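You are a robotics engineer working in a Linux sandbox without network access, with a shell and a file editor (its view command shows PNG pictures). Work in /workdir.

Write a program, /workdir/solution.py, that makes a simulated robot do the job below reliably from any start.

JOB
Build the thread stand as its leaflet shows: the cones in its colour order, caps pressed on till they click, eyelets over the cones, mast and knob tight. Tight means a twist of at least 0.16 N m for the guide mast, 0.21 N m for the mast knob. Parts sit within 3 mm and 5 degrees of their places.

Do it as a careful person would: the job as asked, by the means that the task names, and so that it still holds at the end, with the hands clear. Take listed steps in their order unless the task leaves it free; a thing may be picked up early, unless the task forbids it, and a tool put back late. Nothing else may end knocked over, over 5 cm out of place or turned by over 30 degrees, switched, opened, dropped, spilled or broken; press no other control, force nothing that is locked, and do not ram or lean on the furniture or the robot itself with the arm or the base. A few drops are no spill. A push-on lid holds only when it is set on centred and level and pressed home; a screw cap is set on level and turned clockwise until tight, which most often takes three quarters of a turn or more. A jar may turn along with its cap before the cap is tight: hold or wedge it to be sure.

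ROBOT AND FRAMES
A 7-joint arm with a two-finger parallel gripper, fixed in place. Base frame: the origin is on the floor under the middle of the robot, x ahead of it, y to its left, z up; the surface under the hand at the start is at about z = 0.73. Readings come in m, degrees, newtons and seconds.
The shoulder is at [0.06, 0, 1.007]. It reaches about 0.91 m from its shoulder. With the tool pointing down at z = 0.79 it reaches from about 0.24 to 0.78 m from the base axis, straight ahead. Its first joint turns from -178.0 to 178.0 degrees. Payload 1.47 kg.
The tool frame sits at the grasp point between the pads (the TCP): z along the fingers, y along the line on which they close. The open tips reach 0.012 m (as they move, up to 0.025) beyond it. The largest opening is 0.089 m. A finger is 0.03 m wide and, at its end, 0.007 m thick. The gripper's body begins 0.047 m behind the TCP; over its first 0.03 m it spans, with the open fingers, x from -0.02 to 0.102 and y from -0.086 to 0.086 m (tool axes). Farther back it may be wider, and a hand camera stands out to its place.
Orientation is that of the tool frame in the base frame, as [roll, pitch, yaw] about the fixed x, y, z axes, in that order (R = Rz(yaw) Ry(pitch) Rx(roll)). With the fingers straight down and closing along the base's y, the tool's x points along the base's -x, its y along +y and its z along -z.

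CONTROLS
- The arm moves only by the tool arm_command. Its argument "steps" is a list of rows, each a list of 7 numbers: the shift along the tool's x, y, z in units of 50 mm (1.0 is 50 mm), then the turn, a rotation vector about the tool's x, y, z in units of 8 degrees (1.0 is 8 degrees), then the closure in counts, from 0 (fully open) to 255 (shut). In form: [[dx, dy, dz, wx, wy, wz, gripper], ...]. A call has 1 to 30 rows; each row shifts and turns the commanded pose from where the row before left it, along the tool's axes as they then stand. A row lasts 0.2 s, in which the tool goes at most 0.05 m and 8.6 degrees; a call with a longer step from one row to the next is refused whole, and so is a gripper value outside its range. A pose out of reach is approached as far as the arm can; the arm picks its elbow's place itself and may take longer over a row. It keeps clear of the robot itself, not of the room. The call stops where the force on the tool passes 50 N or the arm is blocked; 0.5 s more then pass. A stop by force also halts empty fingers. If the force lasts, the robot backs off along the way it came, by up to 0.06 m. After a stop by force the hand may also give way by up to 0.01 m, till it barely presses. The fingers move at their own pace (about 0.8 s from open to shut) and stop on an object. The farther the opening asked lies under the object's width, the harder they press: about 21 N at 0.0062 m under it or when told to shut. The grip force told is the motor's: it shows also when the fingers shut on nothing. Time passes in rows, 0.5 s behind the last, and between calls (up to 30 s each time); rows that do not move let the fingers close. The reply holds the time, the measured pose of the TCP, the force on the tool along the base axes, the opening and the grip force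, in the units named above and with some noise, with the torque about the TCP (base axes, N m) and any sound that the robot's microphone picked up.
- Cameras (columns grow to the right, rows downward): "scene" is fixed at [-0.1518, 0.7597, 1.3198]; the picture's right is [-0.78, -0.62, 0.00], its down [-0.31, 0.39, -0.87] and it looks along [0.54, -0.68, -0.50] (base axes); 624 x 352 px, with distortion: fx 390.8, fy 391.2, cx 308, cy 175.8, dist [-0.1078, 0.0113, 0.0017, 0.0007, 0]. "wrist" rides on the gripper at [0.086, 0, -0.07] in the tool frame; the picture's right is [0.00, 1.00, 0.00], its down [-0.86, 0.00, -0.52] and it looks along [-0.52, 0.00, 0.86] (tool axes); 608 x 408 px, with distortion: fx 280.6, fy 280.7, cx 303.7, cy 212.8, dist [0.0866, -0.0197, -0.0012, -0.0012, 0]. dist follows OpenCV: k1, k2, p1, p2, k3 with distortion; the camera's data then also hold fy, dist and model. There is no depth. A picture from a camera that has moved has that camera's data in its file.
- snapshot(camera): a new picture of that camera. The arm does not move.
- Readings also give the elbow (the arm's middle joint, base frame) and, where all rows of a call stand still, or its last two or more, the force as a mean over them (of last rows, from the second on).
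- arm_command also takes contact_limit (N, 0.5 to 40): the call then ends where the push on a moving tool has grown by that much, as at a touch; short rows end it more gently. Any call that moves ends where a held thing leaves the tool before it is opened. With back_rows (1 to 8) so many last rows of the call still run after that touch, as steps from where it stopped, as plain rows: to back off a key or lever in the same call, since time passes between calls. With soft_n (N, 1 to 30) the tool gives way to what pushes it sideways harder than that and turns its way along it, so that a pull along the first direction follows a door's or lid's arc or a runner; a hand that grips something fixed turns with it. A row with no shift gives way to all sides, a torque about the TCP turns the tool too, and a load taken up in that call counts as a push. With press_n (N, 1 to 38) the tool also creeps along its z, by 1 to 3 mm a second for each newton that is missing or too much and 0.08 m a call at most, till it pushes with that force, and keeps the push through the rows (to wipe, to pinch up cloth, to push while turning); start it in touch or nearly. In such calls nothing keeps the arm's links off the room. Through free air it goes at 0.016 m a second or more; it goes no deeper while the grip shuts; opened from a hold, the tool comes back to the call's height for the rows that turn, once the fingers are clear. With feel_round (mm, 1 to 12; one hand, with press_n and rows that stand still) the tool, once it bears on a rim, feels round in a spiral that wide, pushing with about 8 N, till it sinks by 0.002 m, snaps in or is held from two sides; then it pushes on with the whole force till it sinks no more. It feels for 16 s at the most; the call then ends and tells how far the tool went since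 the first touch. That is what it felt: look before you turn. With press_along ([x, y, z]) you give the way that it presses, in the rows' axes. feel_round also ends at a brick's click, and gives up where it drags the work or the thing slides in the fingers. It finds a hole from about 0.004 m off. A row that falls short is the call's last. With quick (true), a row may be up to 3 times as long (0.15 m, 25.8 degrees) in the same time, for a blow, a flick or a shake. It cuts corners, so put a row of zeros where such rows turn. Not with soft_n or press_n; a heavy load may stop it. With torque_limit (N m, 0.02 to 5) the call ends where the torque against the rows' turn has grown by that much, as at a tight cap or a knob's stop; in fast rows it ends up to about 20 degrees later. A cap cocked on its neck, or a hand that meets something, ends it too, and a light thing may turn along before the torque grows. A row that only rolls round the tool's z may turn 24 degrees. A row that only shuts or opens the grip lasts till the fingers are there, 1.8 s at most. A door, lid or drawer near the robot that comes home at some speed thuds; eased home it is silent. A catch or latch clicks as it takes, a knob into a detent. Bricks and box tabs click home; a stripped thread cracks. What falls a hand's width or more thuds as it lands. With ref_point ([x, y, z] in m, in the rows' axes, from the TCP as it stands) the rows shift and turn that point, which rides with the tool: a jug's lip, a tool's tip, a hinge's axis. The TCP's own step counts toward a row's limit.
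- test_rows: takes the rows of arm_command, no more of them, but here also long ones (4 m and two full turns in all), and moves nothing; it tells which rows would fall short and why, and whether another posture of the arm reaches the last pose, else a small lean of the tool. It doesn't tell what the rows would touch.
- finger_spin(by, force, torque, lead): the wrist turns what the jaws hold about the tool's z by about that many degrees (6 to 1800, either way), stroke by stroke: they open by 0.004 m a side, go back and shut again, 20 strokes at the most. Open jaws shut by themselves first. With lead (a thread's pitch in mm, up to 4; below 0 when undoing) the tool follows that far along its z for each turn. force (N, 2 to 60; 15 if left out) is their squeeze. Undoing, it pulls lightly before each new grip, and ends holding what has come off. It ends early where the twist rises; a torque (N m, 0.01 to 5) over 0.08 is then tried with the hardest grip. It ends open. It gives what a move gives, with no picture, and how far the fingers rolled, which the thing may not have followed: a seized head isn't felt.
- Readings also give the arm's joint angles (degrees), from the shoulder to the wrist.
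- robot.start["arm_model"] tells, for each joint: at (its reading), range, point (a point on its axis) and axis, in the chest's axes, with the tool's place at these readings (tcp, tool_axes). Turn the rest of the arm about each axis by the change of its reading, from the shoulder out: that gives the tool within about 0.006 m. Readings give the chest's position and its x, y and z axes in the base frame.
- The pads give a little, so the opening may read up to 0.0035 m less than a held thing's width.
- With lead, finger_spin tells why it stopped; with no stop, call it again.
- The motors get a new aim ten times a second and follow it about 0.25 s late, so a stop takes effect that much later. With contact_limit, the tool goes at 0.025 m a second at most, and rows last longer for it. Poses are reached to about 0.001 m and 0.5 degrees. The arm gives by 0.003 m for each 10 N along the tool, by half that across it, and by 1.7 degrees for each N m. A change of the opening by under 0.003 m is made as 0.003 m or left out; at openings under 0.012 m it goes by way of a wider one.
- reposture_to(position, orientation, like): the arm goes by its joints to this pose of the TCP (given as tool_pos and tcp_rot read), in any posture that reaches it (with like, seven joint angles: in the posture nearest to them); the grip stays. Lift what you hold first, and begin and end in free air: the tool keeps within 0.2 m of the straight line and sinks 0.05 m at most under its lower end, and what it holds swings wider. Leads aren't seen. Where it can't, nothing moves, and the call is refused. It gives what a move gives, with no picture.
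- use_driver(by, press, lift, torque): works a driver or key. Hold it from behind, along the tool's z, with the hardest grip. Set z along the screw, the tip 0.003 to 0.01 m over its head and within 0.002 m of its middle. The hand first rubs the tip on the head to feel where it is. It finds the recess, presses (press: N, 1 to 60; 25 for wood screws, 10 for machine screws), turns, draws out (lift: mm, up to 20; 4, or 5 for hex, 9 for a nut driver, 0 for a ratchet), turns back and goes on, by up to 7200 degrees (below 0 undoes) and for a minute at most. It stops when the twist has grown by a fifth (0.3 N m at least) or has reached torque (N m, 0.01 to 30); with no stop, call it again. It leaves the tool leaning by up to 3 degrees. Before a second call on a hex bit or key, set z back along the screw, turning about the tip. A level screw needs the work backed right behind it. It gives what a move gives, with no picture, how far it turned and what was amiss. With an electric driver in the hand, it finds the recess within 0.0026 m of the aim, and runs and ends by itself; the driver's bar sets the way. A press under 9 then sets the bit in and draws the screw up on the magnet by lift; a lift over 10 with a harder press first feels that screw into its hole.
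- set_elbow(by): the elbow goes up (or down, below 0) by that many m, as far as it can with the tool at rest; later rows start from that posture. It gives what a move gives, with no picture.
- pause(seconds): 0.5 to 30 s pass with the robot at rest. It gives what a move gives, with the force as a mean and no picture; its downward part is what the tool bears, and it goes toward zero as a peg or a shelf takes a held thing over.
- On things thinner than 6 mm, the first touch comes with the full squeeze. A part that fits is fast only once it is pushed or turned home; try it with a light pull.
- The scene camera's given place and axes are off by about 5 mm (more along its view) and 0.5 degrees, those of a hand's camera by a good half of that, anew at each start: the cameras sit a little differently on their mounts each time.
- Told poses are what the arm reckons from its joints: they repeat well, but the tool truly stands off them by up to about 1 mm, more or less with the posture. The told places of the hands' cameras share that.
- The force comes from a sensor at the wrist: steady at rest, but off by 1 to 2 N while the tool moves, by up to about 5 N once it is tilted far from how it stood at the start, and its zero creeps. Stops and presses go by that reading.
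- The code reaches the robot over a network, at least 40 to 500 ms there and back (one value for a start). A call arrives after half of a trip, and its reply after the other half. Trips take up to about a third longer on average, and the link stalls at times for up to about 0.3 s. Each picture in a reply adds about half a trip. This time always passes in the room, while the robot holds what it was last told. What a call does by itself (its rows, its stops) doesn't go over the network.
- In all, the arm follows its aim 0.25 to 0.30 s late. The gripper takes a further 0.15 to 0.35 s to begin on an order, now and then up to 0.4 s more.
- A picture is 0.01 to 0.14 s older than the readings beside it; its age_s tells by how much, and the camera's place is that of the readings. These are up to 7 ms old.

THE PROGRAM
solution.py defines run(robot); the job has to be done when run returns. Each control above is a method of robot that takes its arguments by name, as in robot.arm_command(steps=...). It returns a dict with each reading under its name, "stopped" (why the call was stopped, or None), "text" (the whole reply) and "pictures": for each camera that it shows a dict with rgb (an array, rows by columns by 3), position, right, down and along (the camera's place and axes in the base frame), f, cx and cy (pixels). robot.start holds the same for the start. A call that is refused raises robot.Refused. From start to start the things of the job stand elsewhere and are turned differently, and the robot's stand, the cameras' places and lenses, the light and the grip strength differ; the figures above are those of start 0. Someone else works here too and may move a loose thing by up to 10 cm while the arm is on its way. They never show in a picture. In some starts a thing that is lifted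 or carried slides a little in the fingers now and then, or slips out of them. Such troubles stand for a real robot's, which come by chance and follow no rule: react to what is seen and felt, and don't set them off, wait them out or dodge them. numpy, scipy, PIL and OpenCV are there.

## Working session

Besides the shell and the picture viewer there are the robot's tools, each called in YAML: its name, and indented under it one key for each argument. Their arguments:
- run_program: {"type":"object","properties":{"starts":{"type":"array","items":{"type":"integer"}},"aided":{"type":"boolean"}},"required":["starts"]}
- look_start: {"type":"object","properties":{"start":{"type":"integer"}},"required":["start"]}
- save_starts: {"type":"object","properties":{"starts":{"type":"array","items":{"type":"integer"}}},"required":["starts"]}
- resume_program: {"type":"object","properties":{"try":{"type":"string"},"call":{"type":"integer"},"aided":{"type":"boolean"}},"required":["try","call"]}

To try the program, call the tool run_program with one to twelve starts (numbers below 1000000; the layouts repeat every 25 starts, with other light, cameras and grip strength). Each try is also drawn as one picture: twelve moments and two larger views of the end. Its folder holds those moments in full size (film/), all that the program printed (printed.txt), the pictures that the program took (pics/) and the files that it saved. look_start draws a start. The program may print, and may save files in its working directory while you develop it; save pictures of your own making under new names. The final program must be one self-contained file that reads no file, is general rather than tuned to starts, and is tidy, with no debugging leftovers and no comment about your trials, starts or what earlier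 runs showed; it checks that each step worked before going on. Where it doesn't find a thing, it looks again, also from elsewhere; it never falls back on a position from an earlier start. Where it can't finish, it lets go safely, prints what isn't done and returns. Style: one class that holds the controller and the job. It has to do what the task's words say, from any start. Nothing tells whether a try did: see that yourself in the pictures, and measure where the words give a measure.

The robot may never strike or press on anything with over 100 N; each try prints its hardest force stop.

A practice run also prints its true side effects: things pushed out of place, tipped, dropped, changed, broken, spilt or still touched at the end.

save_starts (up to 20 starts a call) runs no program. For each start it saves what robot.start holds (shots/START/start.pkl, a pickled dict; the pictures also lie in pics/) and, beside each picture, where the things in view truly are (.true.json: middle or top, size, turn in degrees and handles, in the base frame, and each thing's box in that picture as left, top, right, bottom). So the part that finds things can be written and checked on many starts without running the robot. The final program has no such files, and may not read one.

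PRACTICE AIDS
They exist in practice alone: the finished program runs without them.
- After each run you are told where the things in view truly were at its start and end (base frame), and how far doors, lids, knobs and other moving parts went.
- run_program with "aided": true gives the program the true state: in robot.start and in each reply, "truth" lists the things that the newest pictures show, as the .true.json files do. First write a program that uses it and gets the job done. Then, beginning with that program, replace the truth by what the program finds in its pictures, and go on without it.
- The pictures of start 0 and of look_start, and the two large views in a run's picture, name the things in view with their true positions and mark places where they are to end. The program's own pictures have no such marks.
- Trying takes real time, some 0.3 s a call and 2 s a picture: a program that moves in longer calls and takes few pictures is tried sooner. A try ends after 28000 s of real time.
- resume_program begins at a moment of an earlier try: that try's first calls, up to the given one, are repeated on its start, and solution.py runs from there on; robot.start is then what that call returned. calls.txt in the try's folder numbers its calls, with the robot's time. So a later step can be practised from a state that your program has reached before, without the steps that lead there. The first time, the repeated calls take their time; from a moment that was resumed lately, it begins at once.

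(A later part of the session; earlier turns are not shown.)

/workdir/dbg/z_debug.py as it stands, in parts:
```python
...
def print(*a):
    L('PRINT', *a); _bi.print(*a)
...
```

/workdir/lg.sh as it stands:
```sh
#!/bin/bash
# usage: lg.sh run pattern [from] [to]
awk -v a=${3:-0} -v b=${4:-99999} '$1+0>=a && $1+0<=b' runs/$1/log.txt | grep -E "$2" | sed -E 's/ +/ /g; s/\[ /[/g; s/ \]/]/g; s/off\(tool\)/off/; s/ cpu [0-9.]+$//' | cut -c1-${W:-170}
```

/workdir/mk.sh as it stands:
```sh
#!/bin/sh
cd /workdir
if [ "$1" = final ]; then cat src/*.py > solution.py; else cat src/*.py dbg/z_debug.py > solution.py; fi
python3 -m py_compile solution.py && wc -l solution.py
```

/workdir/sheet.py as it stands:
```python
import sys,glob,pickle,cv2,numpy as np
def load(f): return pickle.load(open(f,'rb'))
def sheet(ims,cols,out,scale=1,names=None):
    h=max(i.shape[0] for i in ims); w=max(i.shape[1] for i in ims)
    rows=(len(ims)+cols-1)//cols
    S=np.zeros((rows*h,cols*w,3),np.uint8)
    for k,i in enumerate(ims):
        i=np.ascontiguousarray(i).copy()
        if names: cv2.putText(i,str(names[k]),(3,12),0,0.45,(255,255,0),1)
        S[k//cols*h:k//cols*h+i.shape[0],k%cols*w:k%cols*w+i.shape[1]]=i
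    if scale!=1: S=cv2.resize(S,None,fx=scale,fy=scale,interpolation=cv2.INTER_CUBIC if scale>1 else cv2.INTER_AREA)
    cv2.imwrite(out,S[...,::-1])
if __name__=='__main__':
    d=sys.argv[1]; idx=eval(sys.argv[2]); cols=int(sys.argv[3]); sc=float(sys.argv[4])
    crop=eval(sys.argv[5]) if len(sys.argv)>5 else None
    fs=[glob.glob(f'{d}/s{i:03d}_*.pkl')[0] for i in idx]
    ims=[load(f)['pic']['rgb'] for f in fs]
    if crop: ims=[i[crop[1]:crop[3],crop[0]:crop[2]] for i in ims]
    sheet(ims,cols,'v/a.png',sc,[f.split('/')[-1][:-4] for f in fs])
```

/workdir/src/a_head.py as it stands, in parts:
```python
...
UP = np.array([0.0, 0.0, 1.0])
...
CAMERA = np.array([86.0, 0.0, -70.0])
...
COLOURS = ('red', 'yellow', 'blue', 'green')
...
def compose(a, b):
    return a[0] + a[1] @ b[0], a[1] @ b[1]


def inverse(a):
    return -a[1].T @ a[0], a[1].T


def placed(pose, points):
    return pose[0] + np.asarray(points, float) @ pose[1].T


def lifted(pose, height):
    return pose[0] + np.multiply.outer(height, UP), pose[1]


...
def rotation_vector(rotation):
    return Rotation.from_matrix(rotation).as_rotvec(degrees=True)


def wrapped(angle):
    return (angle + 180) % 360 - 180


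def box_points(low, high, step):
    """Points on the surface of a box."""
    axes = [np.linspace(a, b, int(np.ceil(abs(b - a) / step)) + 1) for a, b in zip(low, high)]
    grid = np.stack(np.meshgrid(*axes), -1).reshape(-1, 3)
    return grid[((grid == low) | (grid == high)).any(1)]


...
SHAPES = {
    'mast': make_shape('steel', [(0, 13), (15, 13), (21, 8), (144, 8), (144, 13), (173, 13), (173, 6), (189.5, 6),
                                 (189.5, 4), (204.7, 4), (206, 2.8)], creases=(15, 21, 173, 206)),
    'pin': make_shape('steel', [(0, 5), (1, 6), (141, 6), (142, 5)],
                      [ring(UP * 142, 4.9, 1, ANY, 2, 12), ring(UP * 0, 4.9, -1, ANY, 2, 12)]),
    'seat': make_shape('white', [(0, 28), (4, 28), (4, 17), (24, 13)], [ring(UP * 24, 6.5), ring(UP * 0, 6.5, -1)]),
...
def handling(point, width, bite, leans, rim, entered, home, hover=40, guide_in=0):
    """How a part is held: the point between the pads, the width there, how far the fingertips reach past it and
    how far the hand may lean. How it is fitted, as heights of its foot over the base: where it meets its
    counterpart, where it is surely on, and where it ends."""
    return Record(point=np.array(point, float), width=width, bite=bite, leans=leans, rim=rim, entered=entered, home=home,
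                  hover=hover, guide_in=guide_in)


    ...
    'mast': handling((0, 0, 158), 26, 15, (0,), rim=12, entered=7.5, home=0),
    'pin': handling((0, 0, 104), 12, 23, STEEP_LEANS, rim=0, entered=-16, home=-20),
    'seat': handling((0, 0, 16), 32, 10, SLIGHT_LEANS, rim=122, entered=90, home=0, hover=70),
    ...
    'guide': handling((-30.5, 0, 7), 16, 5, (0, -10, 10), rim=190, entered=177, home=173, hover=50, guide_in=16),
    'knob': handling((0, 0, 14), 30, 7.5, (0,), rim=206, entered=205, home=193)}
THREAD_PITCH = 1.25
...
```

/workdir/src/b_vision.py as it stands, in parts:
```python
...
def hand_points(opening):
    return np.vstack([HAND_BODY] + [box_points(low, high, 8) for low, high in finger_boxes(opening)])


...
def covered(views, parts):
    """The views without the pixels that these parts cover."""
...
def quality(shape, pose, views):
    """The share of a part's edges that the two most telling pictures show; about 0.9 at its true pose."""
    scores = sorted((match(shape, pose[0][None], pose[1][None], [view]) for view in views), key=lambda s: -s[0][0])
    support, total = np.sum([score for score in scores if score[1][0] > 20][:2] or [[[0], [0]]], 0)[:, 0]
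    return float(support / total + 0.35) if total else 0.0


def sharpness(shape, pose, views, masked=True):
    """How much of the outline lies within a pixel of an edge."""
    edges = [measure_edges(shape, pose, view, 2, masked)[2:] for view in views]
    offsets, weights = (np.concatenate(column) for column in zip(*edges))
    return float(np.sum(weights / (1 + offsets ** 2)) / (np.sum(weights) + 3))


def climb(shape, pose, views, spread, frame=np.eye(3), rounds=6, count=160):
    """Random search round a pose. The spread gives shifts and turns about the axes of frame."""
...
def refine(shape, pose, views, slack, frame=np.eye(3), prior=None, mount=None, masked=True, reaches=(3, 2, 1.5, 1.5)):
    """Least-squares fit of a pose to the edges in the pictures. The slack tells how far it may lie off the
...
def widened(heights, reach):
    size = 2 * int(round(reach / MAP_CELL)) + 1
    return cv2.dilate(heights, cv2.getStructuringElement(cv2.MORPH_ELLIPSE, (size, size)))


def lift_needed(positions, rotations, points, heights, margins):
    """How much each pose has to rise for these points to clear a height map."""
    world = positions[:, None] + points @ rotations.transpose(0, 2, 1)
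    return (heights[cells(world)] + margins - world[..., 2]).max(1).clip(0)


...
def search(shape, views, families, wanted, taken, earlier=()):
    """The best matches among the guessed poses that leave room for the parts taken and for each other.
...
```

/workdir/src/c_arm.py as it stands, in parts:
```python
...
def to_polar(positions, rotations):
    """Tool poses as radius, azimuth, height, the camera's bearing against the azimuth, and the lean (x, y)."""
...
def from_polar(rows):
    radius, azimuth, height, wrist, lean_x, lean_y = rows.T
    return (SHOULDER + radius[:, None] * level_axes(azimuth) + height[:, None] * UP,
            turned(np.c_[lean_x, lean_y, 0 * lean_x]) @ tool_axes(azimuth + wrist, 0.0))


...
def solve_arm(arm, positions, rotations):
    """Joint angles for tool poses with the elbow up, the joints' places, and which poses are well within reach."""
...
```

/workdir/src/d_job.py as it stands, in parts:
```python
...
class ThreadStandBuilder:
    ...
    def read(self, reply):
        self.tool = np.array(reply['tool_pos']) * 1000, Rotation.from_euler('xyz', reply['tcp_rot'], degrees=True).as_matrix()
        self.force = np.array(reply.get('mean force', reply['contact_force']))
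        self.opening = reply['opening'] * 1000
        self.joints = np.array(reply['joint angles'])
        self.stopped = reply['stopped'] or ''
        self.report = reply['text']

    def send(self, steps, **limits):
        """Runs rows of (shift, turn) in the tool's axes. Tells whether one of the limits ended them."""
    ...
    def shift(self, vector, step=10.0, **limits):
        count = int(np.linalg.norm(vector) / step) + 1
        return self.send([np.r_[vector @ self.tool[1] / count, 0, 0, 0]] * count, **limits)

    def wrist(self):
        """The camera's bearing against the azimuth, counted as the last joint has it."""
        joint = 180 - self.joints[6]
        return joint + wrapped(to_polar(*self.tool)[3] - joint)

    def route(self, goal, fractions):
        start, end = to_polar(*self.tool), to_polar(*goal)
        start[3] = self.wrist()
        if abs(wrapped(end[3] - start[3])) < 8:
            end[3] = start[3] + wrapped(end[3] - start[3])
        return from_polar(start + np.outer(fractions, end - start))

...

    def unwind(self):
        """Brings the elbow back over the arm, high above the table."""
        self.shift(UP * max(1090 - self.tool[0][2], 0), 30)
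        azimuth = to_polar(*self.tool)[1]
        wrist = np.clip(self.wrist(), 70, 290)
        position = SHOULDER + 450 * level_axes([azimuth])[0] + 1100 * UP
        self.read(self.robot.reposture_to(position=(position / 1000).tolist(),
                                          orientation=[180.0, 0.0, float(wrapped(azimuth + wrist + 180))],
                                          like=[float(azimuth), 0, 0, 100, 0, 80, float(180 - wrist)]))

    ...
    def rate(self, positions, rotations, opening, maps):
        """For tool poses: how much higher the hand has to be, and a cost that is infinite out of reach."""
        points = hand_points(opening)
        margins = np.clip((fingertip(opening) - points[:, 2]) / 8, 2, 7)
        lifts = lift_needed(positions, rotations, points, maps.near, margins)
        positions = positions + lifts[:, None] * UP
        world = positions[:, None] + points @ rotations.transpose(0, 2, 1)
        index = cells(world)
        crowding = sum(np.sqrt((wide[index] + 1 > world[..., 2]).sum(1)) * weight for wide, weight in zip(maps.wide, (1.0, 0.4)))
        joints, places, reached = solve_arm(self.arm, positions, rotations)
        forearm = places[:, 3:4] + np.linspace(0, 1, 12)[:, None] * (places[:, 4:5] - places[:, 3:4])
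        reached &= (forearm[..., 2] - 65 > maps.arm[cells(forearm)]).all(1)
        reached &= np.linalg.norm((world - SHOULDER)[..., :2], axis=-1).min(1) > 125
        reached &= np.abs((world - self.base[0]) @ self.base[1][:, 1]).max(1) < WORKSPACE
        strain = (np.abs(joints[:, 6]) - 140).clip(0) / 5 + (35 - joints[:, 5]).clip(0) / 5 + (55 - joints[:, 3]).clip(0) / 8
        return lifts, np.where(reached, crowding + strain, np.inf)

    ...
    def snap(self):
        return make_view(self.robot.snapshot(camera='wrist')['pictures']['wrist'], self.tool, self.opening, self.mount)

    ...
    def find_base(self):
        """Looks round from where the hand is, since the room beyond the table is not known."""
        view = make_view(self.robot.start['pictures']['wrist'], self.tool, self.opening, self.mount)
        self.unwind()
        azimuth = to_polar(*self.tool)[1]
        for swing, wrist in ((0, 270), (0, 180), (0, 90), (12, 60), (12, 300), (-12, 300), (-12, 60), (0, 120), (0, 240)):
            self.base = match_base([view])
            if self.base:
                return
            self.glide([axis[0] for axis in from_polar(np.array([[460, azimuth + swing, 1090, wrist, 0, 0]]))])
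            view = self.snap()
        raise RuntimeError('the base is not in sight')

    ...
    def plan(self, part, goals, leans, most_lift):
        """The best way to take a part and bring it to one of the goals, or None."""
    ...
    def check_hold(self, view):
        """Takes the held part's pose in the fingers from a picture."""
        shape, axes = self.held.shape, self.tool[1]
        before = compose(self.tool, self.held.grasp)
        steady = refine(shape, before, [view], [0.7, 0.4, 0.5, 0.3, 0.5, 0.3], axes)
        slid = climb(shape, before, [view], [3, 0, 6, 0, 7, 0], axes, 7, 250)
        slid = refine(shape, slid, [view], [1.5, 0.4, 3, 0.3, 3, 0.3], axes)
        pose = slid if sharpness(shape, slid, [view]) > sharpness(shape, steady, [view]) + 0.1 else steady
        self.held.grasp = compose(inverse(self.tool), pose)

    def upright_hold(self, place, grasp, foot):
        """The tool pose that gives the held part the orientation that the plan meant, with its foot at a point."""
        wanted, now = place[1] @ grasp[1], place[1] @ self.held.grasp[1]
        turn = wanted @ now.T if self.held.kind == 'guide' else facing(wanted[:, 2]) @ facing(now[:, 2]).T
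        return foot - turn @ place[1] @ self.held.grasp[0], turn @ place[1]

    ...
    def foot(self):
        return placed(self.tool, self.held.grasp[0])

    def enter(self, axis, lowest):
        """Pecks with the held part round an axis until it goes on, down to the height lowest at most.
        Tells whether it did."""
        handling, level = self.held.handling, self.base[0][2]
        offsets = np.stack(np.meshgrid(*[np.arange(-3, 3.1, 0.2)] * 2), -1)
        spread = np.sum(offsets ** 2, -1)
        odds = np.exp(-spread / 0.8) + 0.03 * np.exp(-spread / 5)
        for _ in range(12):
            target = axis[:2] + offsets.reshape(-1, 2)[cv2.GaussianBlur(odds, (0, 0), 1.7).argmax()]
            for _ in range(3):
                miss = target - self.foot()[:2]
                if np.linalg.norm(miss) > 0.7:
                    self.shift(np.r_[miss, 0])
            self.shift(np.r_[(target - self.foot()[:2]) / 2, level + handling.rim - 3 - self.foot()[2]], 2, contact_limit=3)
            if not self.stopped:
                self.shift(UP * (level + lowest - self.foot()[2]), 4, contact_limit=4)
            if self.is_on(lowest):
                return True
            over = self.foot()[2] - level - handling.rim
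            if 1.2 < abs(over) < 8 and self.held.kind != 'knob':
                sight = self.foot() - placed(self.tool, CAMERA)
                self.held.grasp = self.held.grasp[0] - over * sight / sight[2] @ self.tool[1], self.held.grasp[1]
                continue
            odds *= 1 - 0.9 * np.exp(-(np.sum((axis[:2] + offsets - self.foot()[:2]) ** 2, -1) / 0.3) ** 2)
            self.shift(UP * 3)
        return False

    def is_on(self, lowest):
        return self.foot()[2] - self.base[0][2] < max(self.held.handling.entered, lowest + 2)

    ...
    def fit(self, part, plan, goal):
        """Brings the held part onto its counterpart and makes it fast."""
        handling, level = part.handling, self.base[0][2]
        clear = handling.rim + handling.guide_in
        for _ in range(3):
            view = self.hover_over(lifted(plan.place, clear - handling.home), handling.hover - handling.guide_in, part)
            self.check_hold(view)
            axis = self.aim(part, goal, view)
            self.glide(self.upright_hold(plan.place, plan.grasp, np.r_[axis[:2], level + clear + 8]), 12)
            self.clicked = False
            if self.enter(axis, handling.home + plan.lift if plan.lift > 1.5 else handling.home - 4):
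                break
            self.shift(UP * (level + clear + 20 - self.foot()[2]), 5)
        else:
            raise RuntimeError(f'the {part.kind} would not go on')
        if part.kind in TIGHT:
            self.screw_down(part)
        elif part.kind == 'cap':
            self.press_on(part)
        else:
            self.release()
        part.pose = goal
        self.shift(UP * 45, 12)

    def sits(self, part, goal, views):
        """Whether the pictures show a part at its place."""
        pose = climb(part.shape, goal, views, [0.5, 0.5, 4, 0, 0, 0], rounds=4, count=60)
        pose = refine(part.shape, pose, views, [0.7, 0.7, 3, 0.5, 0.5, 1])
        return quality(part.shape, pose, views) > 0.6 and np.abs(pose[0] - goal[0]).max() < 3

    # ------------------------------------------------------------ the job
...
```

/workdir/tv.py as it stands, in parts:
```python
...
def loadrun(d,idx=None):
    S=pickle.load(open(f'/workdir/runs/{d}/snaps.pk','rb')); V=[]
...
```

View /workdir/v/a.png

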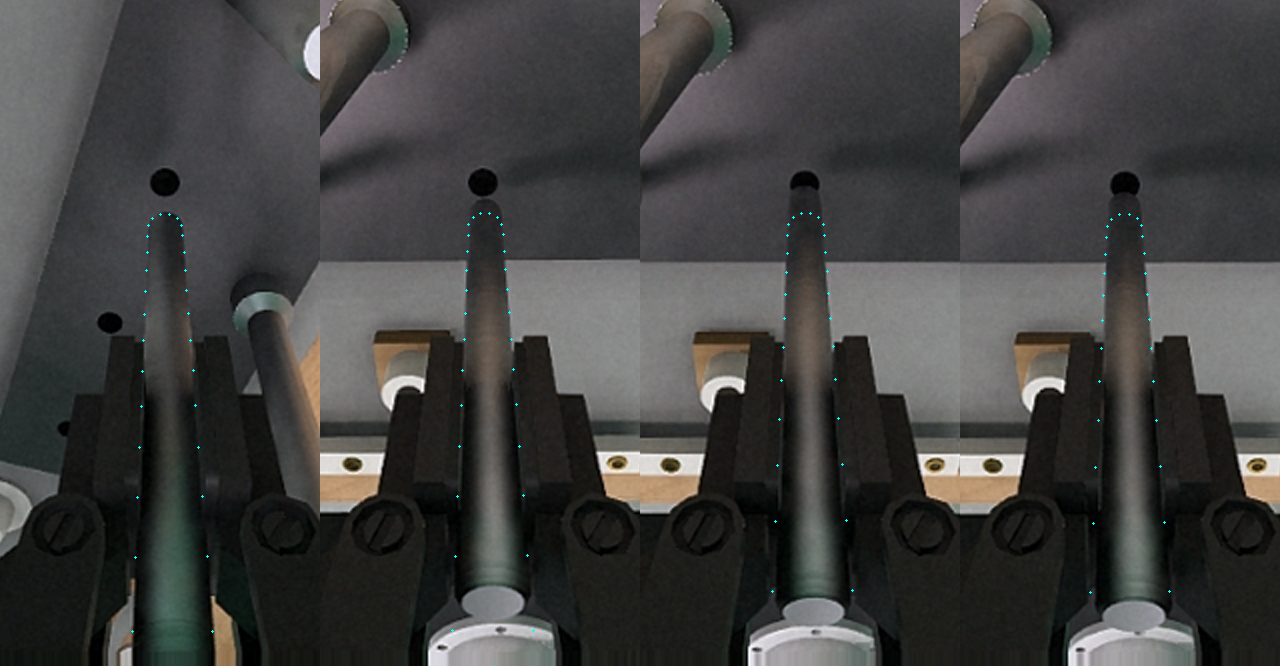

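```bash
cd /workdir && python3 - <<'E'
p='src/d_job.py'; s=open(p).read()
a=s.index("    def route(self"); b=s.index("    def unwind(")
s=s[:a]+'''    def route(self, goal):
        """The arc round the robot from the tool to a pose, as rows of polar poses."""
        start, end = to_polar(*self.tool), to_polar(*goal)
        start[3] = self.wrist()
        if abs(wrapped(end[3] - start[3])) < 8:
            end[3] = start[3] + wrapped(end[3] - start[3])
        return np.linspace(start, end, 70)

    def follow(self, route, step, **limits):
        """Goes along a route, easing in and out."""
        def steps(rows):
            positions, rotations = from_polar(rows)
            return np.c_[np.einsum('ni,nij->nj', np.diff(positions, axis=0), rotations[:-1]),
                         rotation_vector(rotations[:-1].transpose(0, 2, 1) @ rotations[1:])]

        way = np.r_[0, np.cumsum((np.linalg.norm(steps(route).reshape(-1, 2, 3), axis=2) / [step, 7.5]).max(1) + 1e-6)]
        count = int(way[-1]) + 1
        marks = np.cumsum(np.r_[0, 0.5, np.ones(count - 1), 0.5] if count > 1 else [0, 1]) / count * way[-1]
        return self.send(steps(np.transpose([np.interp(marks, way, column) for column in route.T])), **limits)

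    def glide(self, goal, step=25.0, **limits):
        return self.follow(self.route(goal), step, **limits)

    def clear_route(self, goal):
        """The lowest route that passes over everything and is within reach. It may begin and end above the poses."""
        widest = max(self.opening, 88.9 - 0.349 * self.closure)
        points = np.vstack([hand_points(widest), box_points((-15, -widest / 2, 23), (15, widest / 2, 24), 8)])
        if self.held:
            points = np.vstack([points, placed(self.held.grasp, self.held.shape.sparse)])
        heights, options = widened(np.maximum(self.heights(), self.base[0][2] + 5), 14), []
        for bow in (0, -50, -100, -160, 50):
            route = self.route(goal)
            route[:, 0] += bow * np.sin(np.linspace(0, np.pi, len(route)))
            positions, rotations = from_polar(route)
            need = route[:, 2] + lift_needed(positions, rotations, points, heights, 16)
            way = np.r_[0, np.cumsum(np.linalg.norm(np.diff(positions + rotations @ CAMERA, axis=0), axis=1))]
            route[:, 2] = (need - 1.5 * (np.abs(way - way[:, None]) - 20).clip(0)).max(1)
            short = ~solve_arm(self.arm, *from_polar(route[::4]))[2] | (route[::4, 0] < 270)
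            options.append((route[:, 2].mean() + route[:, 2].max() + abs(bow) / 3 + 30 * short.sum(), route))
        return min(options, key=lambda option: option[0])[1]

    def travel(self, goal):
        """Goes up as far as the things on the way ask, across, and down to a pose."""
        for _ in range(4):
            route = self.clear_route(goal)
            if route[0, 2] > self.tool[0][2] + 3:
                self.shift(UP * (route[0, 2] - self.tool[0][2]), 30)
                route += np.outer(np.linspace(1, 0, len(route)) ** 4, self.route(goal)[0] - route[0])
            self.follow(route, 40)
            if np.linalg.norm((self.tool[0] - goal[0])[:2]) < 12:
                if np.linalg.norm(self.tool[0] - goal[0]) > 2:
                    self.glide(goal)
                return
        raise RuntimeError('the arm fell short of a pose')

'''+s[b:]
s=s.replace("self.glide([axis[0] for axis in from_polar(np.array([[460, azimuth + swing, 1090, wrist, 0, 0]]))])","self.glide([axis[0] for axis in from_polar(np.array([[460, azimuth + swing, 1090, wrist, 0, 0]]))], 40)")
s=s.replace("(55 - joints[:, 3]).clip(0) / 8","(62 - joints[:, 3]).clip(0) / 3")
s=s.replace('''        pose = slid if sharpness(shape, slid, [view]) > sharpness(shape, steady, [view]) + 0.1 else steady
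        self.held.grasp = compose(inverse(self.tool), pose)
''','''        lead = sum(score(shape, slid, [view]) - score(shape, steady, [view]) for score in (quality, sharpness))
        self.held.grasp = compose(inverse(self.tool), slid if lead > 0.1 else steady)
''')
a=s.index("            over = self.foot()[2] - level - handling.rim"); b=s.index("            odds *= 1")
s=s[:a]+'''            if abs(self.foot()[2] - level - handling.rim) > 2.5:
                self.check_hold(self.snap())
                if self.is_on(lowest):
                    return True
'''+s[b:]
s=s.replace('''            self.glide(self.upright_hold(plan.place, plan.grasp, np.r_[axis[:2], level + clear + 8]), 12)
''','''            if part.kind == 'pin':
                self.glide(self.upright_hold(plan.place, plan.grasp, np.r_[axis[:2], level + 15]), 5, contact_limit=3)
                self.check_hold(self.snap())
            self.glide(self.upright_hold(plan.place, plan.grasp, np.r_[axis[:2], level + clear + 6]), 5, contact_limit=3)
''')
s=s.replace('''        pose = climb(part.shape, goal, views, [0.5, 0.5, 4, 0, 0, 0], rounds=4, count=60)
        pose = refine(part.shape, pose, views, [0.7, 0.7, 3, 0.5, 0.5, 1])
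        return quality(part.shape, pose, views) > 0.6 and np.abs(pose[0] - goal[0]).max() < 3
''','''        shape = part.shape
        if part.kind in ('seat', *COLOURS):
            shape = Record(**{**vars(shape), 'marks': shape.marks[:0]})
        views = covered(views, [other for other in self.parts if other.fitted and other.kind in COLOURS and other is not part])
        pose = climb(shape, goal, views, [0.3, 0.3, 4, 0, 0, 0], rounds=4, count=60)
        pose = refine(shape, pose, views, [0.5, 0.5, 3, 0.5, 0.5, 1])
        return quality(shape, pose, views) > 0.6 and np.abs(pose[0] - goal[0]).max() < 3
''')
open(p,'w').write(s)
p='src/a_head.py'; s=open(p).read()
s=s.replace("'pin': handling((0, 0, 104)","'pin': handling((0, 0, 119)").replace("rim=206, entered=205","rim=206, entered=202.5")
open(p,'w').write(s)
E
cat > t25.py <<'E'
from tv import *
import re
d=sys.argv[1]; log=open(f'runs/{d}/log.txt').read().split('\n'); last=[]
for l in log:
    m=re.search(r' snap (\d+) ',l)
    if m: last.append(int(m.group(1)))
    m=re.search(r' sits (\w+) (\w+) \[ *([-\d.]+) +([-\d.]+) +([-\d.]+)',l)
    if m:
        k=m.group(1); ns=last[-2:] if prev else last[-1:]; V=loadrun(d,ns); sh=SHAPES[k]
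        mid=np.array([float(m.group(i)) for i in (3,4,5)]); base=V[0].base
        goal=(mid-base[1]@(sh.middle if k!='guide' else [-27.5,0,10]),base[1])
        others=[Record(kind=a,shape=SHAPES[a],pose=p) for a,p,h in V[0].parts if p and a in COLOURS and a!=k and np.abs(placed(inverse(base),p[0])[0])<3 and abs(p[0][2]-base[0][2]-4)<2]
        if k in ('seat',*COLOURS): sh=Record(**{**vars(sh),'marks':sh.marks[:0]})
        V=covered(V,others); out=[]
        for dz in (0,-7,-20):
            g=lifted(goal,dz)
            pose = climb(sh, g, V, [0.3, 0.3, 4, 0, 0, 0], rounds=4, count=60); pose = refine(sh, pose, V, [0.5, 0.5, 3, 0.5, 0.5, 1])
            out.append('q%.2f %s'%(quality(sh,pose,V),(pose[0]-g[0]).round(1)))
        print(k,ns,m.group(2),*out)
        prev=m.group(2)=='False'
    if 'STEP' in l: prev=False
E
python3 t25.py 012_start20
```

```text
mast [12] True q0.91 [ 0.1 -0.3 -0.4] q0.91 [ 0.1 -0.5  6.1] q0.90 [ 0.1 -0.4 19.3]
pin [15] True q0.85 [-0.5  0.8  0.5] q0.85 [ 0.5 -0.1  6.6] q0.75 [ 0.4 -0.3 10.8]
pin [18] True q0.91 [ 0.5 -0.2 -0.2] q0.91 [ 0.6 -0.2  6.7] q0.84 [ 0.4 -0.2 10.4]
pin [21] True q0.86 [-0.1  0.3  0.5] q0.86 [ 0.2 -0.1  7. ] q0.74 [ 0.2 -0.2 10.3]
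pin [24] True q0.86 [-0.1  0.1 -0.1] q0.86 [ 0.1 -0.2  6.6] q0.74 [-0.1 -0.1 11.8]
seat [27] True q0.95 [0.5 0.1 0.1] q0.95 [ 0.6 -0.2  6.4] q0.95 [ 0.6 -0.2 19.4]
seat [32] True q0.96 [ 0.2 -0.4  0.7] q0.96 [-0.1 -0.6  7. ] q0.96 [-0.2 -0.7 19.8]
seat [40] True q0.96 [ 0.5 -0.1  0.4] q0.96 [ 0.1 -0.5  6.3] q0.96 [ 0.1 -0.7 19. ]
seat [45] False q0.55 [ 0.2  0.6 -0. ] q0.53 [-0.8  0.7  9.1] q0.25 [-0.6  0.3  3.6]
seat [46, 47] True q0.84 [0.1 0.7 1. ] q0.84 [0.1 0.6 8.1] q0.25 [ 0.1  0.1 -1.7]
red [50] True q0.88 [ 0.4 -0.5  0.8] q0.88 [ 0.1 -0.5  6.8] q0.86 [-0.  -0.5 19.3]
yellow [53] False q0.81 [-0.4  1.3  1.4] q0.81 [-0.3  0.3 10.3] q0.56 [0.3 1.2 2.2]
yellow [54, 55] True q0.86 [-0.4  1.8  0. ] q0.85 [-0.4  1.8  7.1] q0.53 [ -1.    0.4 -14.3]
blue [58] False q0.71 [-0.6 -0.8  1.4] q0.71 [-0.4 -0.7  9.5] q0.70 [-0.7 -1.  20.1]
blue [59, 60] True q0.88 [-0.5 -0.9  0.1] q0.88 [-0.5 -0.9  7.1] q0.52 [-0.7 -0.  -0.4]
green [66] True q0.96 [-0.2  0.4 -0.1] q0.96 [-0.2  0.4  7. ] q0.96 [-0.3  0.5 19.5]
cap [69] True q1.00 [0.5 0.3 0.6] q1.00 [0. 0. 7.] q1.00 [ 0.2  0.1 20.1]
cap [72] True q1.00 [-0.7  0.5 -0.5] q1.00 [-0.8  0.4  6.3] q1.00 [-0.5  0.6 19.8]
cap [75] True q1.00 [ 0.1  0.2 -0.4] q1.00 [0.1 0.6 6.2] q0.00 [ 0.5  0.2 -6.1]
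cap [78] True q0.99 [-0.  -0.3  2.1] q1.00 [ 0.2 -0.3  9.6] q0.00 [-0.1 -0.2 17.2]
guide [81] True q0.81 [-0.5 -0.4 -3.2] q0.81 [-0.4 -0.2  4. ] q0.80 [-0.3 -0.4 17.1]
knob [92] True q1.00 [-0.1  0.3 -0.4] q1.00 [-0.   0.2  6.3] q0.46 [-0.4  0.1 -3.9]
```

```bash
cd /workdir && python3 - <<'E'
p='src/d_job.py'; s=open(p).read()
s=s.replace('''        pose = refine(shape, pose, views, [0.5, 0.5, 3, 0.5, 0.5, 1])
        return quality(shape, pose, views) > 0.6 and''','''        pose = refine(shape, pose, views, [0.5, 0.5, 3] + [3 if part.kind == 'guide' else 0.5] * 3)
        return quality(shape, pose, views) > 0.6 and''')
open(p,'w').write(s)
E
./mk.sh
```

```text
1577 solution.py
```

run_program:
  starts: [0,5,8,11,18,2]
  aided: true

```text
start 0: the program ran to its end; ended at 2609 s after 1744 calls; force stops 0; side effects: none; picture: runs/013_start0/film.png
truly, at the start (base frame, m): spool pin middle [0.565, -0.151, 0.81], turned -90.0 degrees; cone seat middle [0.47, -0.175, 0.751], turned -90.0 degrees; red thread cone middle [0.478, 0.33, 0.791], turned 125.0 degrees; spool pin middle [0.565, -0.197, 0.81], turned -90.0 degrees; cone seat middle [0.416, -0.272, 0.751], turned 50.0 degrees; yellow thread cone middle [0.383, 0.305, 0.791], turned -105.0 degrees; spool pin middle [0.565, -0.243, 0.81], turned -90.0 degrees; cone seat middle [0.304, -0.206, 0.751], turned -39.0 degrees; blue thread cone middle [0.56, 0.325, 0.791], turned -90.0 degrees; spool pin middle [0.565, -0.289, 0.81], turned -90.0 degrees; cone seat middle [0.643, -0.353, 0.742], turned 85.0 degrees; green thread cone middle [0.298, 0.288, 0.791], turned 5.0 degrees; thread guide middle [0.358, 0.05, 0.761], turned -90.0 degrees; spool cap middle [0.342, 0.481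, 0.744], turned 133.0 degrees; spool cap middle [0.403, 0.414, 0.748], turned 8.0 degrees; spool cap middle [0.305, 0.412, 0.748], turned -52.0 degrees
truly, at the end (base frame, m): cone seat middle [0.498, 0.164, 0.776], turned -40.0 degrees; red thread cone middle [0.498, 0.164, 0.82], turned 102.0 degrees; cone seat middle [0.498, 0.088, 0.776], turned 32.0 degrees; yellow thread cone middle [0.497, 0.088, 0.82], turned -156.0 degrees; cone seat middle [0.498, 0.012, 0.776], turned 15.0 degrees; blue thread cone middle [0.498, 0.012, 0.82], turned -112.0 degrees; cone seat middle [0.498, -0.064, 0.776], turned 108.0 degrees; green thread cone middle [0.498, -0.064, 0.82], turned -75.0 degrees; thread guide middle [0.53, 0.051, 0.945], turned -91.0 degrees; spool cap middle [0.498, -0.064, 0.883], turned 64.0 degrees; spool cap middle [0.498, 0.164, 0.883], turned -31.0 degrees; spool cap middle [0.498, 0.012, 0.883], turned -116.0 degrees; spool cap middle [0.498, 0.088, 0.883], turned -139.0 degrees; guide mast middle [0.558, 0.05, 0.867], turned -79.0 degrees; mast knob middle [0.369, -0.399, 0.74], turned -48.0 degrees
Trying again, as the seat slipped out of the fingers.
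Trying again, as the knob would not go on.
Trying again, as the knob would not go on.
Trying again, as the knob would not go on.
Trying again, as the knob would not go on.
Trying again, as the knob would not go on.
Trying again, as the knob would not go on.
Trying again, as the knob would not go on.
Trying again, as the knob would not go on.
Stopped, as the knob could not be fitted. Not fitted: knob

start 5: the program ran to its end; ended at 2466 s after 1664 calls; force stops 0; side effects: none; picture: runs/013_start5/film.png
truly, at the start (base frame, m): spool pin middle [0.648, 0.293, 0.81], turned -45.0 degrees; cone seat middle [0.641, 0.173, 0.751], turned -134.0 degrees; red thread cone middle [0.277, 0.526, 0.791], turned -160.0 degrees; spool pin middle [0.68, 0.26, 0.81], turned -45.0 degrees; cone seat middle [0.831, 0.209, 0.747], turned -121.0 degrees; yellow thread cone middle [0.24, 0.693, 0.791], turned -45.0 degrees; spool pin middle [0.713, 0.228, 0.81], turned -45.0 degrees; cone seat middle [0.8, 0.102, 0.747], turned 27.0 degrees; blue thread cone middle [0.308, 0.626, 0.791], turned -45.0 degrees; spool pin middle [0.745, 0.195, 0.81], turned -45.0 degrees; cone seat middle [0.582, 0.09, 0.751], turned -139.0 degrees; green thread cone middle [0.177, 0.622, 0.791], turned -45.0 degrees; thread guide middle [0.359, 0.288, 0.761], turned -45.0 degrees; spool cap middle [0.173, 0.386, 0.748], turned -103.0 degrees; spool cap middle [0.104, 0.449, 0.748], turned -89.0 degrees; spool cap middle [0.152, 0.508, 0.748], turned 88.0 degrees
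truly, at the end (base frame, m): cone seat middle [0.378, 0.467, 0.776], turned -104.0 degrees; red thread cone middle [0.378, 0.468, 0.82], turned -173.0 degrees; cone seat middle [0.539, 0.306, 0.776], turned -73.0 degrees; yellow thread cone middle [0.432, 0.414, 0.82], turned -111.0 degrees; cone seat middle [0.485, 0.36, 0.776], turned 176.0 degrees; blue thread cone middle [0.484, 0.36, 0.82], turned -108.0 degrees; cone seat middle [0.431, 0.414, 0.776], turned -94.0 degrees; green thread cone middle [0.539, 0.307, 0.82], turned -78.0 degrees; thread guide middle [0.481, 0.41, 0.945], turned -44.0 degrees; spool cap middle [0.539, 0.306, 0.883], turned -98.0 degrees; spool cap middle [0.485, 0.36, 0.883], turned -134.0 degrees; spool cap middle [0.377, 0.468, 0.883], turned 69.0 degrees; spool cap middle [0.431, 0.414, 0.883], turned -23.0 degrees; guide mast middle [0.5, 0.429, 0.867], turned -20.0 degrees; mast knob middle [0.603, -0.017, 0.749], turned -150.0 degrees
Trying again, as the blue is not where it was.
Trying again, as the knob would not go on.
Trying again, as the knob would not go on.
Trying again, as the knob would not go on.
Trying again, as the knob would not go on.
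Trying again, as the knob would not go on.
Trying again, as the knob would not go on.
Trying again, as the knob would not go on.
Trying again, as the knob would not go on.
Stopped, as the knob could not be fitted. Not fitted: knob

start 8: the program ran to its end; ended at 1192 s after 713 calls; force stops 0; side effects: none; picture: runs/013_start8/film.png
truly, at the start (base frame, m): spool pin middle [0.615, -0.101, 0.81], turned -90.0 degrees; cone seat middle [0.686, -0.218, 0.747], turned 121.0 degrees; red thread cone middle [0.342, 0.441, 0.791], turned 171.0 degrees; spool pin middle [0.615, -0.147, 0.81], turned -90.0 degrees; cone seat middle [0.656, -0.33, 0.749], turned 121.0 degrees; yellow thread cone middle [0.61, 0.47, 0.791], turned -90.0 degrees; spool pin middle [0.615, -0.193, 0.81], turned -90.0 degrees; cone seat middle [0.512, -0.18, 0.751], turned -14.0 degrees; blue thread cone middle [0.61, 0.375, 0.791], turned -90.0 degrees; spool pin middle [0.615, -0.239, 0.81], turned -90.0 degrees; cone seat middle [0.367, -0.164, 0.751], turned -139.0 degrees; green thread cone middle [0.523, 0.439, 0.791], turned -176.0 degrees; thread guide middle [0.407, 0.1, 0.761], turned -90.0 degrees; spool cap middle [0.509, 0.538, 0.744], turned -3.0 degrees; spool cap middle [0.406, 0.321, 0.748], turned -21.0 degrees; spool cap middle [0.462, 0.453, 0.748], turned -95.0 degrees
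truly, at the end (base frame, m): cone seat middle [0.547, 0.062, 0.776], turned -167.0 degrees; red thread cone middle [0.548, 0.214, 0.82], turned 138.0 degrees; cone seat middle [0.548, -0.014, 0.776], turned 123.0 degrees; yellow thread cone middle [0.548, 0.138, 0.82], turned -123.0 degrees; cone seat middle [0.548, 0.214, 0.776], turned 23.0 degrees; blue thread cone middle [0.547, 0.062, 0.82], turned -105.0 degrees; cone seat middle [0.548, 0.138, 0.776], turned -110.0 degrees; green thread cone middle [0.548, -0.015, 0.82], turned 139.0 degrees; thread guide middle [0.581, 0.105, 0.946], turned -102.0 degrees; spool cap middle [0.547, -0.014, 0.883], turned 133.0 degrees; spool cap middle [0.548, 0.062, 0.883], turned -35.0 degrees; spool cap middle [0.547, 0.138, 0.883], turned -102.0 degrees; spool cap middle [0.547, 0.214, 0.883], turned 48.0 degrees; guide mast middle [0.607, 0.1, 0.867], turned -59.0 degrees; mast knob middle [0.607, 0.1, 0.967], turned 166.0 degrees; thread stand base middle [0.568, 0.1, 0.757], turned -90.0 degrees
The thread stand is built.

start 11: the program ran to its end; ended at 1389 s after 803 calls; force stops 0; side effects: none; picture: runs/013_start11/film.png
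truly, at the start (base frame, m): spool pin middle [0.612, 0.328, 0.81], turned -45.0 degrees; cone seat middle [0.528, 0.191, 0.751], turned 58.0 degrees; red thread cone middle [0.209, 0.59, 0.791], turned -45.0 degrees; spool pin middle [0.645, 0.296, 0.81], turned -45.0 degrees; cone seat middle [0.543, 0.021, 0.751], turned 26.0 degrees; yellow thread cone middle [0.205, 0.728, 0.791], turned -45.0 degrees; spool pin middle [0.677, 0.263, 0.81], turned -45.0 degrees; cone seat middle [0.637, 0.152, 0.751], turned 3.0 degrees; blue thread cone middle [0.272, 0.661, 0.791], turned -45.0 degrees; spool pin middle [0.71, 0.231, 0.81], turned -45.0 degrees; cone seat middle [0.559, 0.113, 0.751], turned -45.0 degrees; green thread cone middle [0.115, 0.624, 0.791], turned 97.0 degrees; thread guide middle [0.324, 0.324, 0.761], turned -45.0 degrees; spool cap middle [0.228, 0.513, 0.748], turned 179.0 degrees; spool cap middle [0.165, 0.537, 0.748], turned -145.0 degrees; spool cap middle [0.049, 0.476, 0.744], turned -42.0 degrees
truly, at the end (base frame, m): cone seat middle [0.342, 0.503, 0.776], turned 107.0 degrees; red thread cone middle [0.342, 0.504, 0.82], turned -56.0 degrees; cone seat middle [0.503, 0.342, 0.776], turned 56.0 degrees; yellow thread cone middle [0.396, 0.45, 0.82], turned -68.0 degrees; cone seat middle [0.449, 0.396, 0.776], turned 39.0 degrees; blue thread cone middle [0.449, 0.397, 0.82], turned -83.0 degrees; cone seat middle [0.395, 0.449, 0.776], turned -20.0 degrees; green thread cone middle [0.504, 0.343, 0.82], turned 29.0 degrees; thread guide middle [0.444, 0.447, 0.946], turned -51.0 degrees; spool cap middle [0.342, 0.503, 0.883], turned 161.0 degrees; spool cap middle [0.395, 0.449, 0.883], turned -133.0 degrees; spool cap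 middle [0.449, 0.396, 0.883], turned 178.0 degrees; spool cap middle [0.503, 0.342, 0.883], turned -137.0 degrees; guide mast middle [0.465, 0.465, 0.867], turned -26.0 degrees; mast knob middle [0.465, 0.465, 0.967], turned 65.0 degrees; thread stand base middle [0.437, 0.437, 0.757], turned -45.0 degrees
Trying again, as the knob would not go on.
The thread stand is built.

start 18: the program ran to its end; ended at 1251 s after 589 calls; force stops 0; side effects: none; picture: runs/013_start18/film.png
truly, at the start (base frame, m): spool pin middle [0.648, 0.293, 0.81], turned -45.0 degrees; cone seat middle [0.674, 0.18, 0.751], turned 31.0 degrees; red thread cone middle [0.281, 0.525, 0.791], turned -68.0 degrees; spool pin middle [0.68, 0.26, 0.81], turned -45.0 degrees; cone seat middle [0.806, 0.11, 0.747], turned -31.0 degrees; yellow thread cone middle [0.24, 0.693, 0.791], turned -45.0 degrees; spool pin middle [0.713, 0.228, 0.81], turned -45.0 degrees; cone seat middle [0.808, 0.242, 0.742], turned -14.0 degrees; blue thread cone middle [0.308, 0.626, 0.791], turned -45.0 degrees; spool pin middle [0.745, 0.195, 0.81], turned -45.0 degrees; cone seat middle [0.625, -0.025, 0.751], turned -60.0 degrees; green thread cone middle [0.088, 0.472, 0.791], turned -148.0 degrees; thread guide middle [0.359, 0.288, 0.761], turned -45.0 degrees; spool cap middle [0.084, 0.672, 0.739], turned 91.0 degrees; spool cap middle [0.159, 0.418, 0.748], turned 28.0 degrees; spool cap middle [0.196, 0.51, 0.748], turned -31.0 degrees
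truly, at the end (base frame, m): cone seat middle [0.377, 0.468, 0.776], turned 61.0 degrees; red thread cone middle [0.377, 0.467, 0.82], turned -85.0 degrees; cone seat middle [0.485, 0.36, 0.776], turned 137.0 degrees; yellow thread cone middle [0.432, 0.413, 0.82], turned -104.0 degrees; cone seat middle [0.538, 0.306, 0.776], turned 22.0 degrees; blue thread cone middle [0.486, 0.36, 0.82], turned -107.0 degrees; spool pin middle [0.538, 0.306, 0.815], turned -23.0 degrees; cone seat middle [0.431, 0.414, 0.776], turned -7.0 degrees; green thread cone middle [0.536, 0.306, 0.82], turned 171.0 degrees; thread guide middle [0.359, 0.288, 0.761], turned -45.0 degrees; spool cap middle [0.582, 0.273, 0.748], turned 33.0 degrees; spool cap middle [0.485, 0.36, 0.883], turned -4.0 degrees; spool cap middle [0.377, 0.467, 0.883], turned -48.0 degrees; spool cap middle [0.431, 0.414, 0.883], turned 163.0 degrees; guide mast middle [0.5, 0.43, 0.867], turned -20.0 degrees; mast knob middle [0.687, 0.106, 0.749], turned -43.0 degrees
Trying again, as the fingers met something above the cap.
Trying again, as a cap did not click.
Stopped, as the cap could not be fitted. Not fitted: knob, guide, cap

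start 2: the program ran to its end; ended at 405 s after 214 calls; force stops 0; side effects: none; picture: runs/013_start2/film.png
truly, at the start (base frame, m): spool pin middle [0.615, -0.051, 0.81], turned -90.0 degrees; cone seat middle [0.563, -0.288, 0.747], turned -68.0 degrees; red thread cone middle [0.477, 0.436, 0.791], turned 50.0 degrees; spool pin middle [0.615, -0.097, 0.81], turned -90.0 degrees; cone seat middle [0.551, -0.132, 0.751], turned -19.0 degrees; yellow thread cone middle [0.61, 0.52, 0.791], turned -90.0 degrees; spool pin middle [0.615, -0.143, 0.81], turned -90.0 degrees; cone seat middle [0.437, -0.122, 0.751], turned -109.0 degrees; blue thread cone middle [0.61, 0.425, 0.791], turned -90.0 degrees; spool pin middle [0.615, -0.189, 0.81], turned -90.0 degrees; cone seat middle [0.383, -0.213, 0.751], turned 140.0 degrees; green thread cone middle [0.515, 0.515, 0.791], turned -90.0 degrees; thread guide middle [0.407, 0.15, 0.761], turned -90.0 degrees; spool cap middle [0.403, 0.546, 0.748], turned -92.0 degrees; spool cap middle [0.352, 0.472, 0.748], turned 29.0 degrees; spool cap middle [0.405, 0.468, 0.748], turned -90.0 degrees
truly, at the end (base frame, m): spool pin middle [0.547, 0.189, 0.815], turned -40.0 degrees; cone seat middle [0.563, -0.288, 0.747], turned -68.0 degrees; red thread cone middle [0.477, 0.436, 0.791], turned 50.0 degrees; spool pin middle [0.547, 0.264, 0.815], turned -51.0 degrees; cone seat middle [0.551, -0.132, 0.751], turned -19.0 degrees; yellow thread cone middle [0.61, 0.52, 0.791], turned -90.0 degrees; spool pin middle [0.547, 0.112, 0.815], turned -29.0 degrees; cone seat middle [0.437, -0.122, 0.751], turned -109.0 degrees; blue thread cone middle [0.61, 0.425, 0.791], turned -90.0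 degrees; spool pin middle [0.651, 0.034, 0.76], turned -102.0 degrees; cone seat middle [0.383, -0.213, 0.751], turned 140.0 degrees; green thread cone middle [0.515, 0.515, 0.791], turned -90.0 degrees; thread guide middle [0.407, 0.15, 0.761], turned -90.0 degrees; spool cap middle [0.403, 0.546, 0.748], turned -92.0 degrees; spool cap middle [0.352, 0.472, 0.748], turned 29.0 degrees; spool cap middle [0.405, 0.468, 0.748], turned -90.0 degrees
Trying again, as the pin does not sit at its place.
Stopped, as the pin could not be fitted. Not fitted: red, yellow, blue, green, cap, cap, cap, cap, knob, guide, seat, seat, seat, seat, pin
```

```bash
cd /workdir
for s in 0 5 8 11; do echo == $s; t=$(grep "STEP guide" runs/013_start$s/log.txt | awk '{print $1}'); W=140 ./lg.sh 013_start$s "STEP|hold|aim|peck|PRINT|sits|torque" $t | head -24; done
```

```text
== 0
 813 c438 sits cap True [497.4 -63.7 883.8] err [0.4 0.3 0.8] tilt 0.0/0 q0.99
 813 c438 === STEP guide [60. 0. 0.] real 1408
 828 c448 hold guide moved [0.4 0.4 0.3] [-0.4 -0.3 0.2] [530.8 50.1 1014.7] err [-0.2 0.1 0.7] tilt 0.4/1 q0.98 sh0.81
 828 c448 aim [557.7 50.4 970.8] off 0.39 0.01
 837 c451 peck guide ON off 0.62 0.29 over rim -18.1
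 840 c454 sits guide True [529.8 50.4 947.8] err [-0.2 0.4 2.8] tilt 0.0/3 q0.39
 840 c454 === STEP knob [60. 0. 0.] real 1439
 865 c466 hold knob moved [-0.6 -0.4 -0.1] [-0. 0.2 0.] [556.9 49.4 1020.3] tilt 0.0 q0.99 sh0.69
 865 c466 aim [553.3 53.9 970.8] off 5.35 0.12
 871 c469 peck knob miss off 0.07 -0.33 over rim -0.7
 877 c474 peck knob miss off -0.05 0.16 over rim -0.9
 883 c479 peck knob miss off 0.68 0.72 over rim -0.7
 887 c482 peck knob miss off -0.63 -0.53 over rim -0.7
 890 c485 peck knob miss off -0.88 0.72 over rim -1.0
 894 c488 peck knob miss off 0.45 0.13 over rim -0.8
 898 c491 peck knob miss off 1.83 -1.03 over rim -0.7
 902 c494 peck knob miss off 0.68 -0.79 over rim -0.8
 905 c497 peck knob miss off 0.02 1.01 over rim -0.6
 909 c500 peck knob miss off -0.73 -0.19 over rim -1.0
 913 c503 peck knob miss off -0.08 -1.12 over rim -0.6
 916 c506 peck knob miss off 1.25 -0.01 over rim -0.9
 922 c511 hold knob moved [-0.4 0.2 -0.1] [0. 0.2 -0.] [557.6 49.2 1020.7] tilt 0.7 q0.99 sh0.71
 922 c511 aim [554.6 52. 970.8] off 3.06 -0.45
 926 c513 peck knob miss off 0.05 0.12 over rim -0.7
== 5
 795 c435 sits cap True [537.9 307.1 884.1] err [-1.1 1.1 1.1] tilt 0.0/0 q0.98
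 795 c435 === STEP guide [60. 0. 0.] real 1396
 811 c445 hold guide moved [-0.6 -0.1 0.3] [-0.1 -0.3 0.1] [479.2 410.3 1015.6] err [-0.8 0.3 0.6] tilt 0.4/0 q0.98 sh0.81
 811 c445 aim [500.1 429.7 971.1] off -0.08 0.46
 818 c448 peck guide miss off 0.57 0.19 over rim -2.5
 818 c449 hold guide moved [0.1 -0.1 0.3] [0.1 -0. -0.1] [481.1 410.7 962.2] err [-0.9 -0.3 0.2] tilt 0.2/1 q0.97 sh0.80
 818 c449 peck guide miss off 0.71 0.11 over rim -2.8
 824 c453 peck guide ON off -0.14 0.26 over rim -18.6
 827 c456 sits guide True [480.3 410.7 948.1] err [-0.7 0.7 3.1] tilt 0.0/3 q0.36
 827 c456 === STEP knob [60. 0. 0.] real 1443
 849 c468 hold knob moved [-0.4 0.3 -0.1] [-0. 0. 0.] [499.2 430.8 1021.6] tilt 0.3 q0.98 sh0.73
 849 c468 aim [495.4 431.3 971.1] off 4.21 1.57
 855 c471 peck knob miss off 0.30 0.18 over rim -0.7
 859 c474 peck knob miss off -0.63 -0.70 over rim -0.7
 862 c477 peck knob miss off -0.74 0.60 over rim -0.7
 867 c481 peck knob miss off 0.12 -1.24 over rim -0.8
 870 c484 peck knob miss off -0.48 -0.09 over rim -0.7
 874 c487 peck knob miss off 0.09 0.32 over rim -0.8
 877 c489 peck knob miss off 0.31 -0.02 over rim -0.7
 882 c494 peck knob miss off 0.37 -0.71 over rim -0.8
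 886 c497 peck knob miss off -0.15 0.80 over rim -0.7
 891 c502 peck knob miss off 0.56 0.61 over rim -0.7
 894 c504 peck knob miss off 0.65 0.71 over rim -0.8
 898 c507 peck knob miss off 1.46 -0.52 over rim -0.7
== 8
 936 c525 sits cap True [547.1 -14.4 883.8] err [0.1 -0.4 0.8] tilt 0.0/0 q0.96
 936 c525 === STEP guide [60. 0. 0.] real 1681
 954 c537 hold guide moved [-0.1 0.2 0.6] [-0.3 -0.5 0.1] [579.5 99.3 1014.7] err [0.5 0.3 0.7] tilt 0.6/0 q0.96 sh0.78
 954 c537 aim [608.2 100.1 970.8] off 1.22 -0.48
 961 c540 peck guide miss off 0.55 0.08 over rim -2.8
 961 c541 hold guide moved [0.1 0.2 0.5] [-0.1 -0.1 -0.] [581.4 100. 961.6] err [0.4 -0. -0.4] tilt 0.4/0 q0.95 sh0.80
 961 c541 peck guide miss off 0.62 0.32 over rim -3.3
 965 c545 peck guide ON off 0.06 0.12 over rim -19.0
 968 c548 sits guide True [579.5 99.6 947.8] err [-0.5 -0.4 2.8] tilt 0.0/3 q0.36
 968 c548 === STEP knob [60. 0. 0.] real 1721
1000 c565 hold knob moved [-1.3 -0.2 -0.6] [0. -0. 0.] [608.3 98.7 1021.7] tilt 0.3 q0.93 sh0.70
1000 c565 aim [603.5 102.5 970.8] off 4.51 0.75
1004 c567 peck knob miss off 0.60 0.52 over rim -1.7
1007 c570 peck knob miss off -0.56 -0.09 over rim -1.7
1010 c573 peck knob miss off 0.90 -0.35 over rim -1.8
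1013 c576 peck knob miss off -0.14 -0.56 over rim -1.4
1017 c580 peck knob miss off -0.62 0.41 over rim -1.8
1022 c586 peck knob miss off 0.22 0.27 over rim -1.8
1025 c589 peck knob miss off -0.67 1.13 over rim -1.6
1029 c593 peck knob miss off 0.23 -0.31 over rim -1.7
1032 c596 peck knob miss off -0.27 1.01 over rim -1.5
1035 c599 peck knob miss off -0.88 -0.25 over rim -1.7
1039 c603 peck knob miss off 0.38 -0.86 over rim -1.6
1044 c609 peck knob miss off -0.52 -1.03 over rim -1.7
== 11
 793 c416 sits cap True [502.1 341.4 883.9] tilt 0.0 q0.99
 793 c416 === STEP guide [60. 0. 0.] real 1412
 811 c426 hold guide moved [-0.3 0. 0.5] [0.1 -0.2 -0.] [445.1 445.1 1015.2] err [-0.9 0.1 0.2] tilt 0.4/0 q0.96 sh0.81
 811 c426 aim [464. 464.5 970.9] off 0.09 0.06
 822 c432 peck guide miss off -0.01 0.44 over rim -4.0
 822 c433 hold guide moved [-0.2 -0.3 -0.] [-0. -0.2 -0.] [444.6 444.7 960.9] err [-0.4 -0.3 -0.1] tilt 0.1/0 q0.97 sh0.82
 822 c433 peck guide miss off -0.26 0.12 over rim -3.9
 826 c436 peck guide miss off -0.37 -0.23 over rim -4.3
 826 c437 hold guide moved [0.2 0.4 0.1] [-0. -0.1 -0.] [444.7 444.7 960.6] err [-0.3 -0.3 0.6] tilt 0.1/0 q0.97 sh0.82
 826 c437 peck guide miss off -0.16 0.18 over rim -4.4
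 831 c440 peck guide miss off 0.05 0.34 over rim -4.3
 831 c441 hold guide moved [-0.1 -0.1 0.1] [-0. -0. 0.1] [444.8 444.7 960.6] err [-0.2 -0.3 0.6] tilt 0.2/0 q0.97 sh0.82
 831 c441 peck guide miss off -0.10 0.26 over rim -4.3
 838 c447 peck guide miss off 0.09 -0.11 over rim -2.5
 842 c450 peck guide miss off 0.59 -0.32 over rim -3.1
 842 c451 hold guide moved [-0.1 0.3 -0.] [-0. 0. -0.1] [445. 445.4 961.9] err [-1. -0.6 -0.1] tilt 0.1/0 q0.97 sh0.82
 842 c451 peck guide miss off 0.53 -0.03 over rim -3.0
 850 c457 peck guide ON off -0.39 0.17 over rim -18.3
 853 c460 sits guide True [444.5 445. 947.9] err [-0.5 0. 2.9] tilt 0.0/3 q0.50
 853 c460 === STEP knob [60. 0. 0.] real 1504
 888 c477 hold knob moved [1.4 -0.4 0.7] [-0. 0.1 -0.] [514.6 139.3 784.5] tilt 0.3 q0.97 sh0.61
 932 c499 hold knob moved [-0. -0.3 0.2] [-0. 0.1 0.] [463.7 462.9 1023.7] tilt 0.3 q0.98 sh0.68
 932 c499 aim [458.9 465.8 970.9] off 4.85 1.82
 938 c502 peck knob miss off -0.01 0.68 over rim -1.0
```

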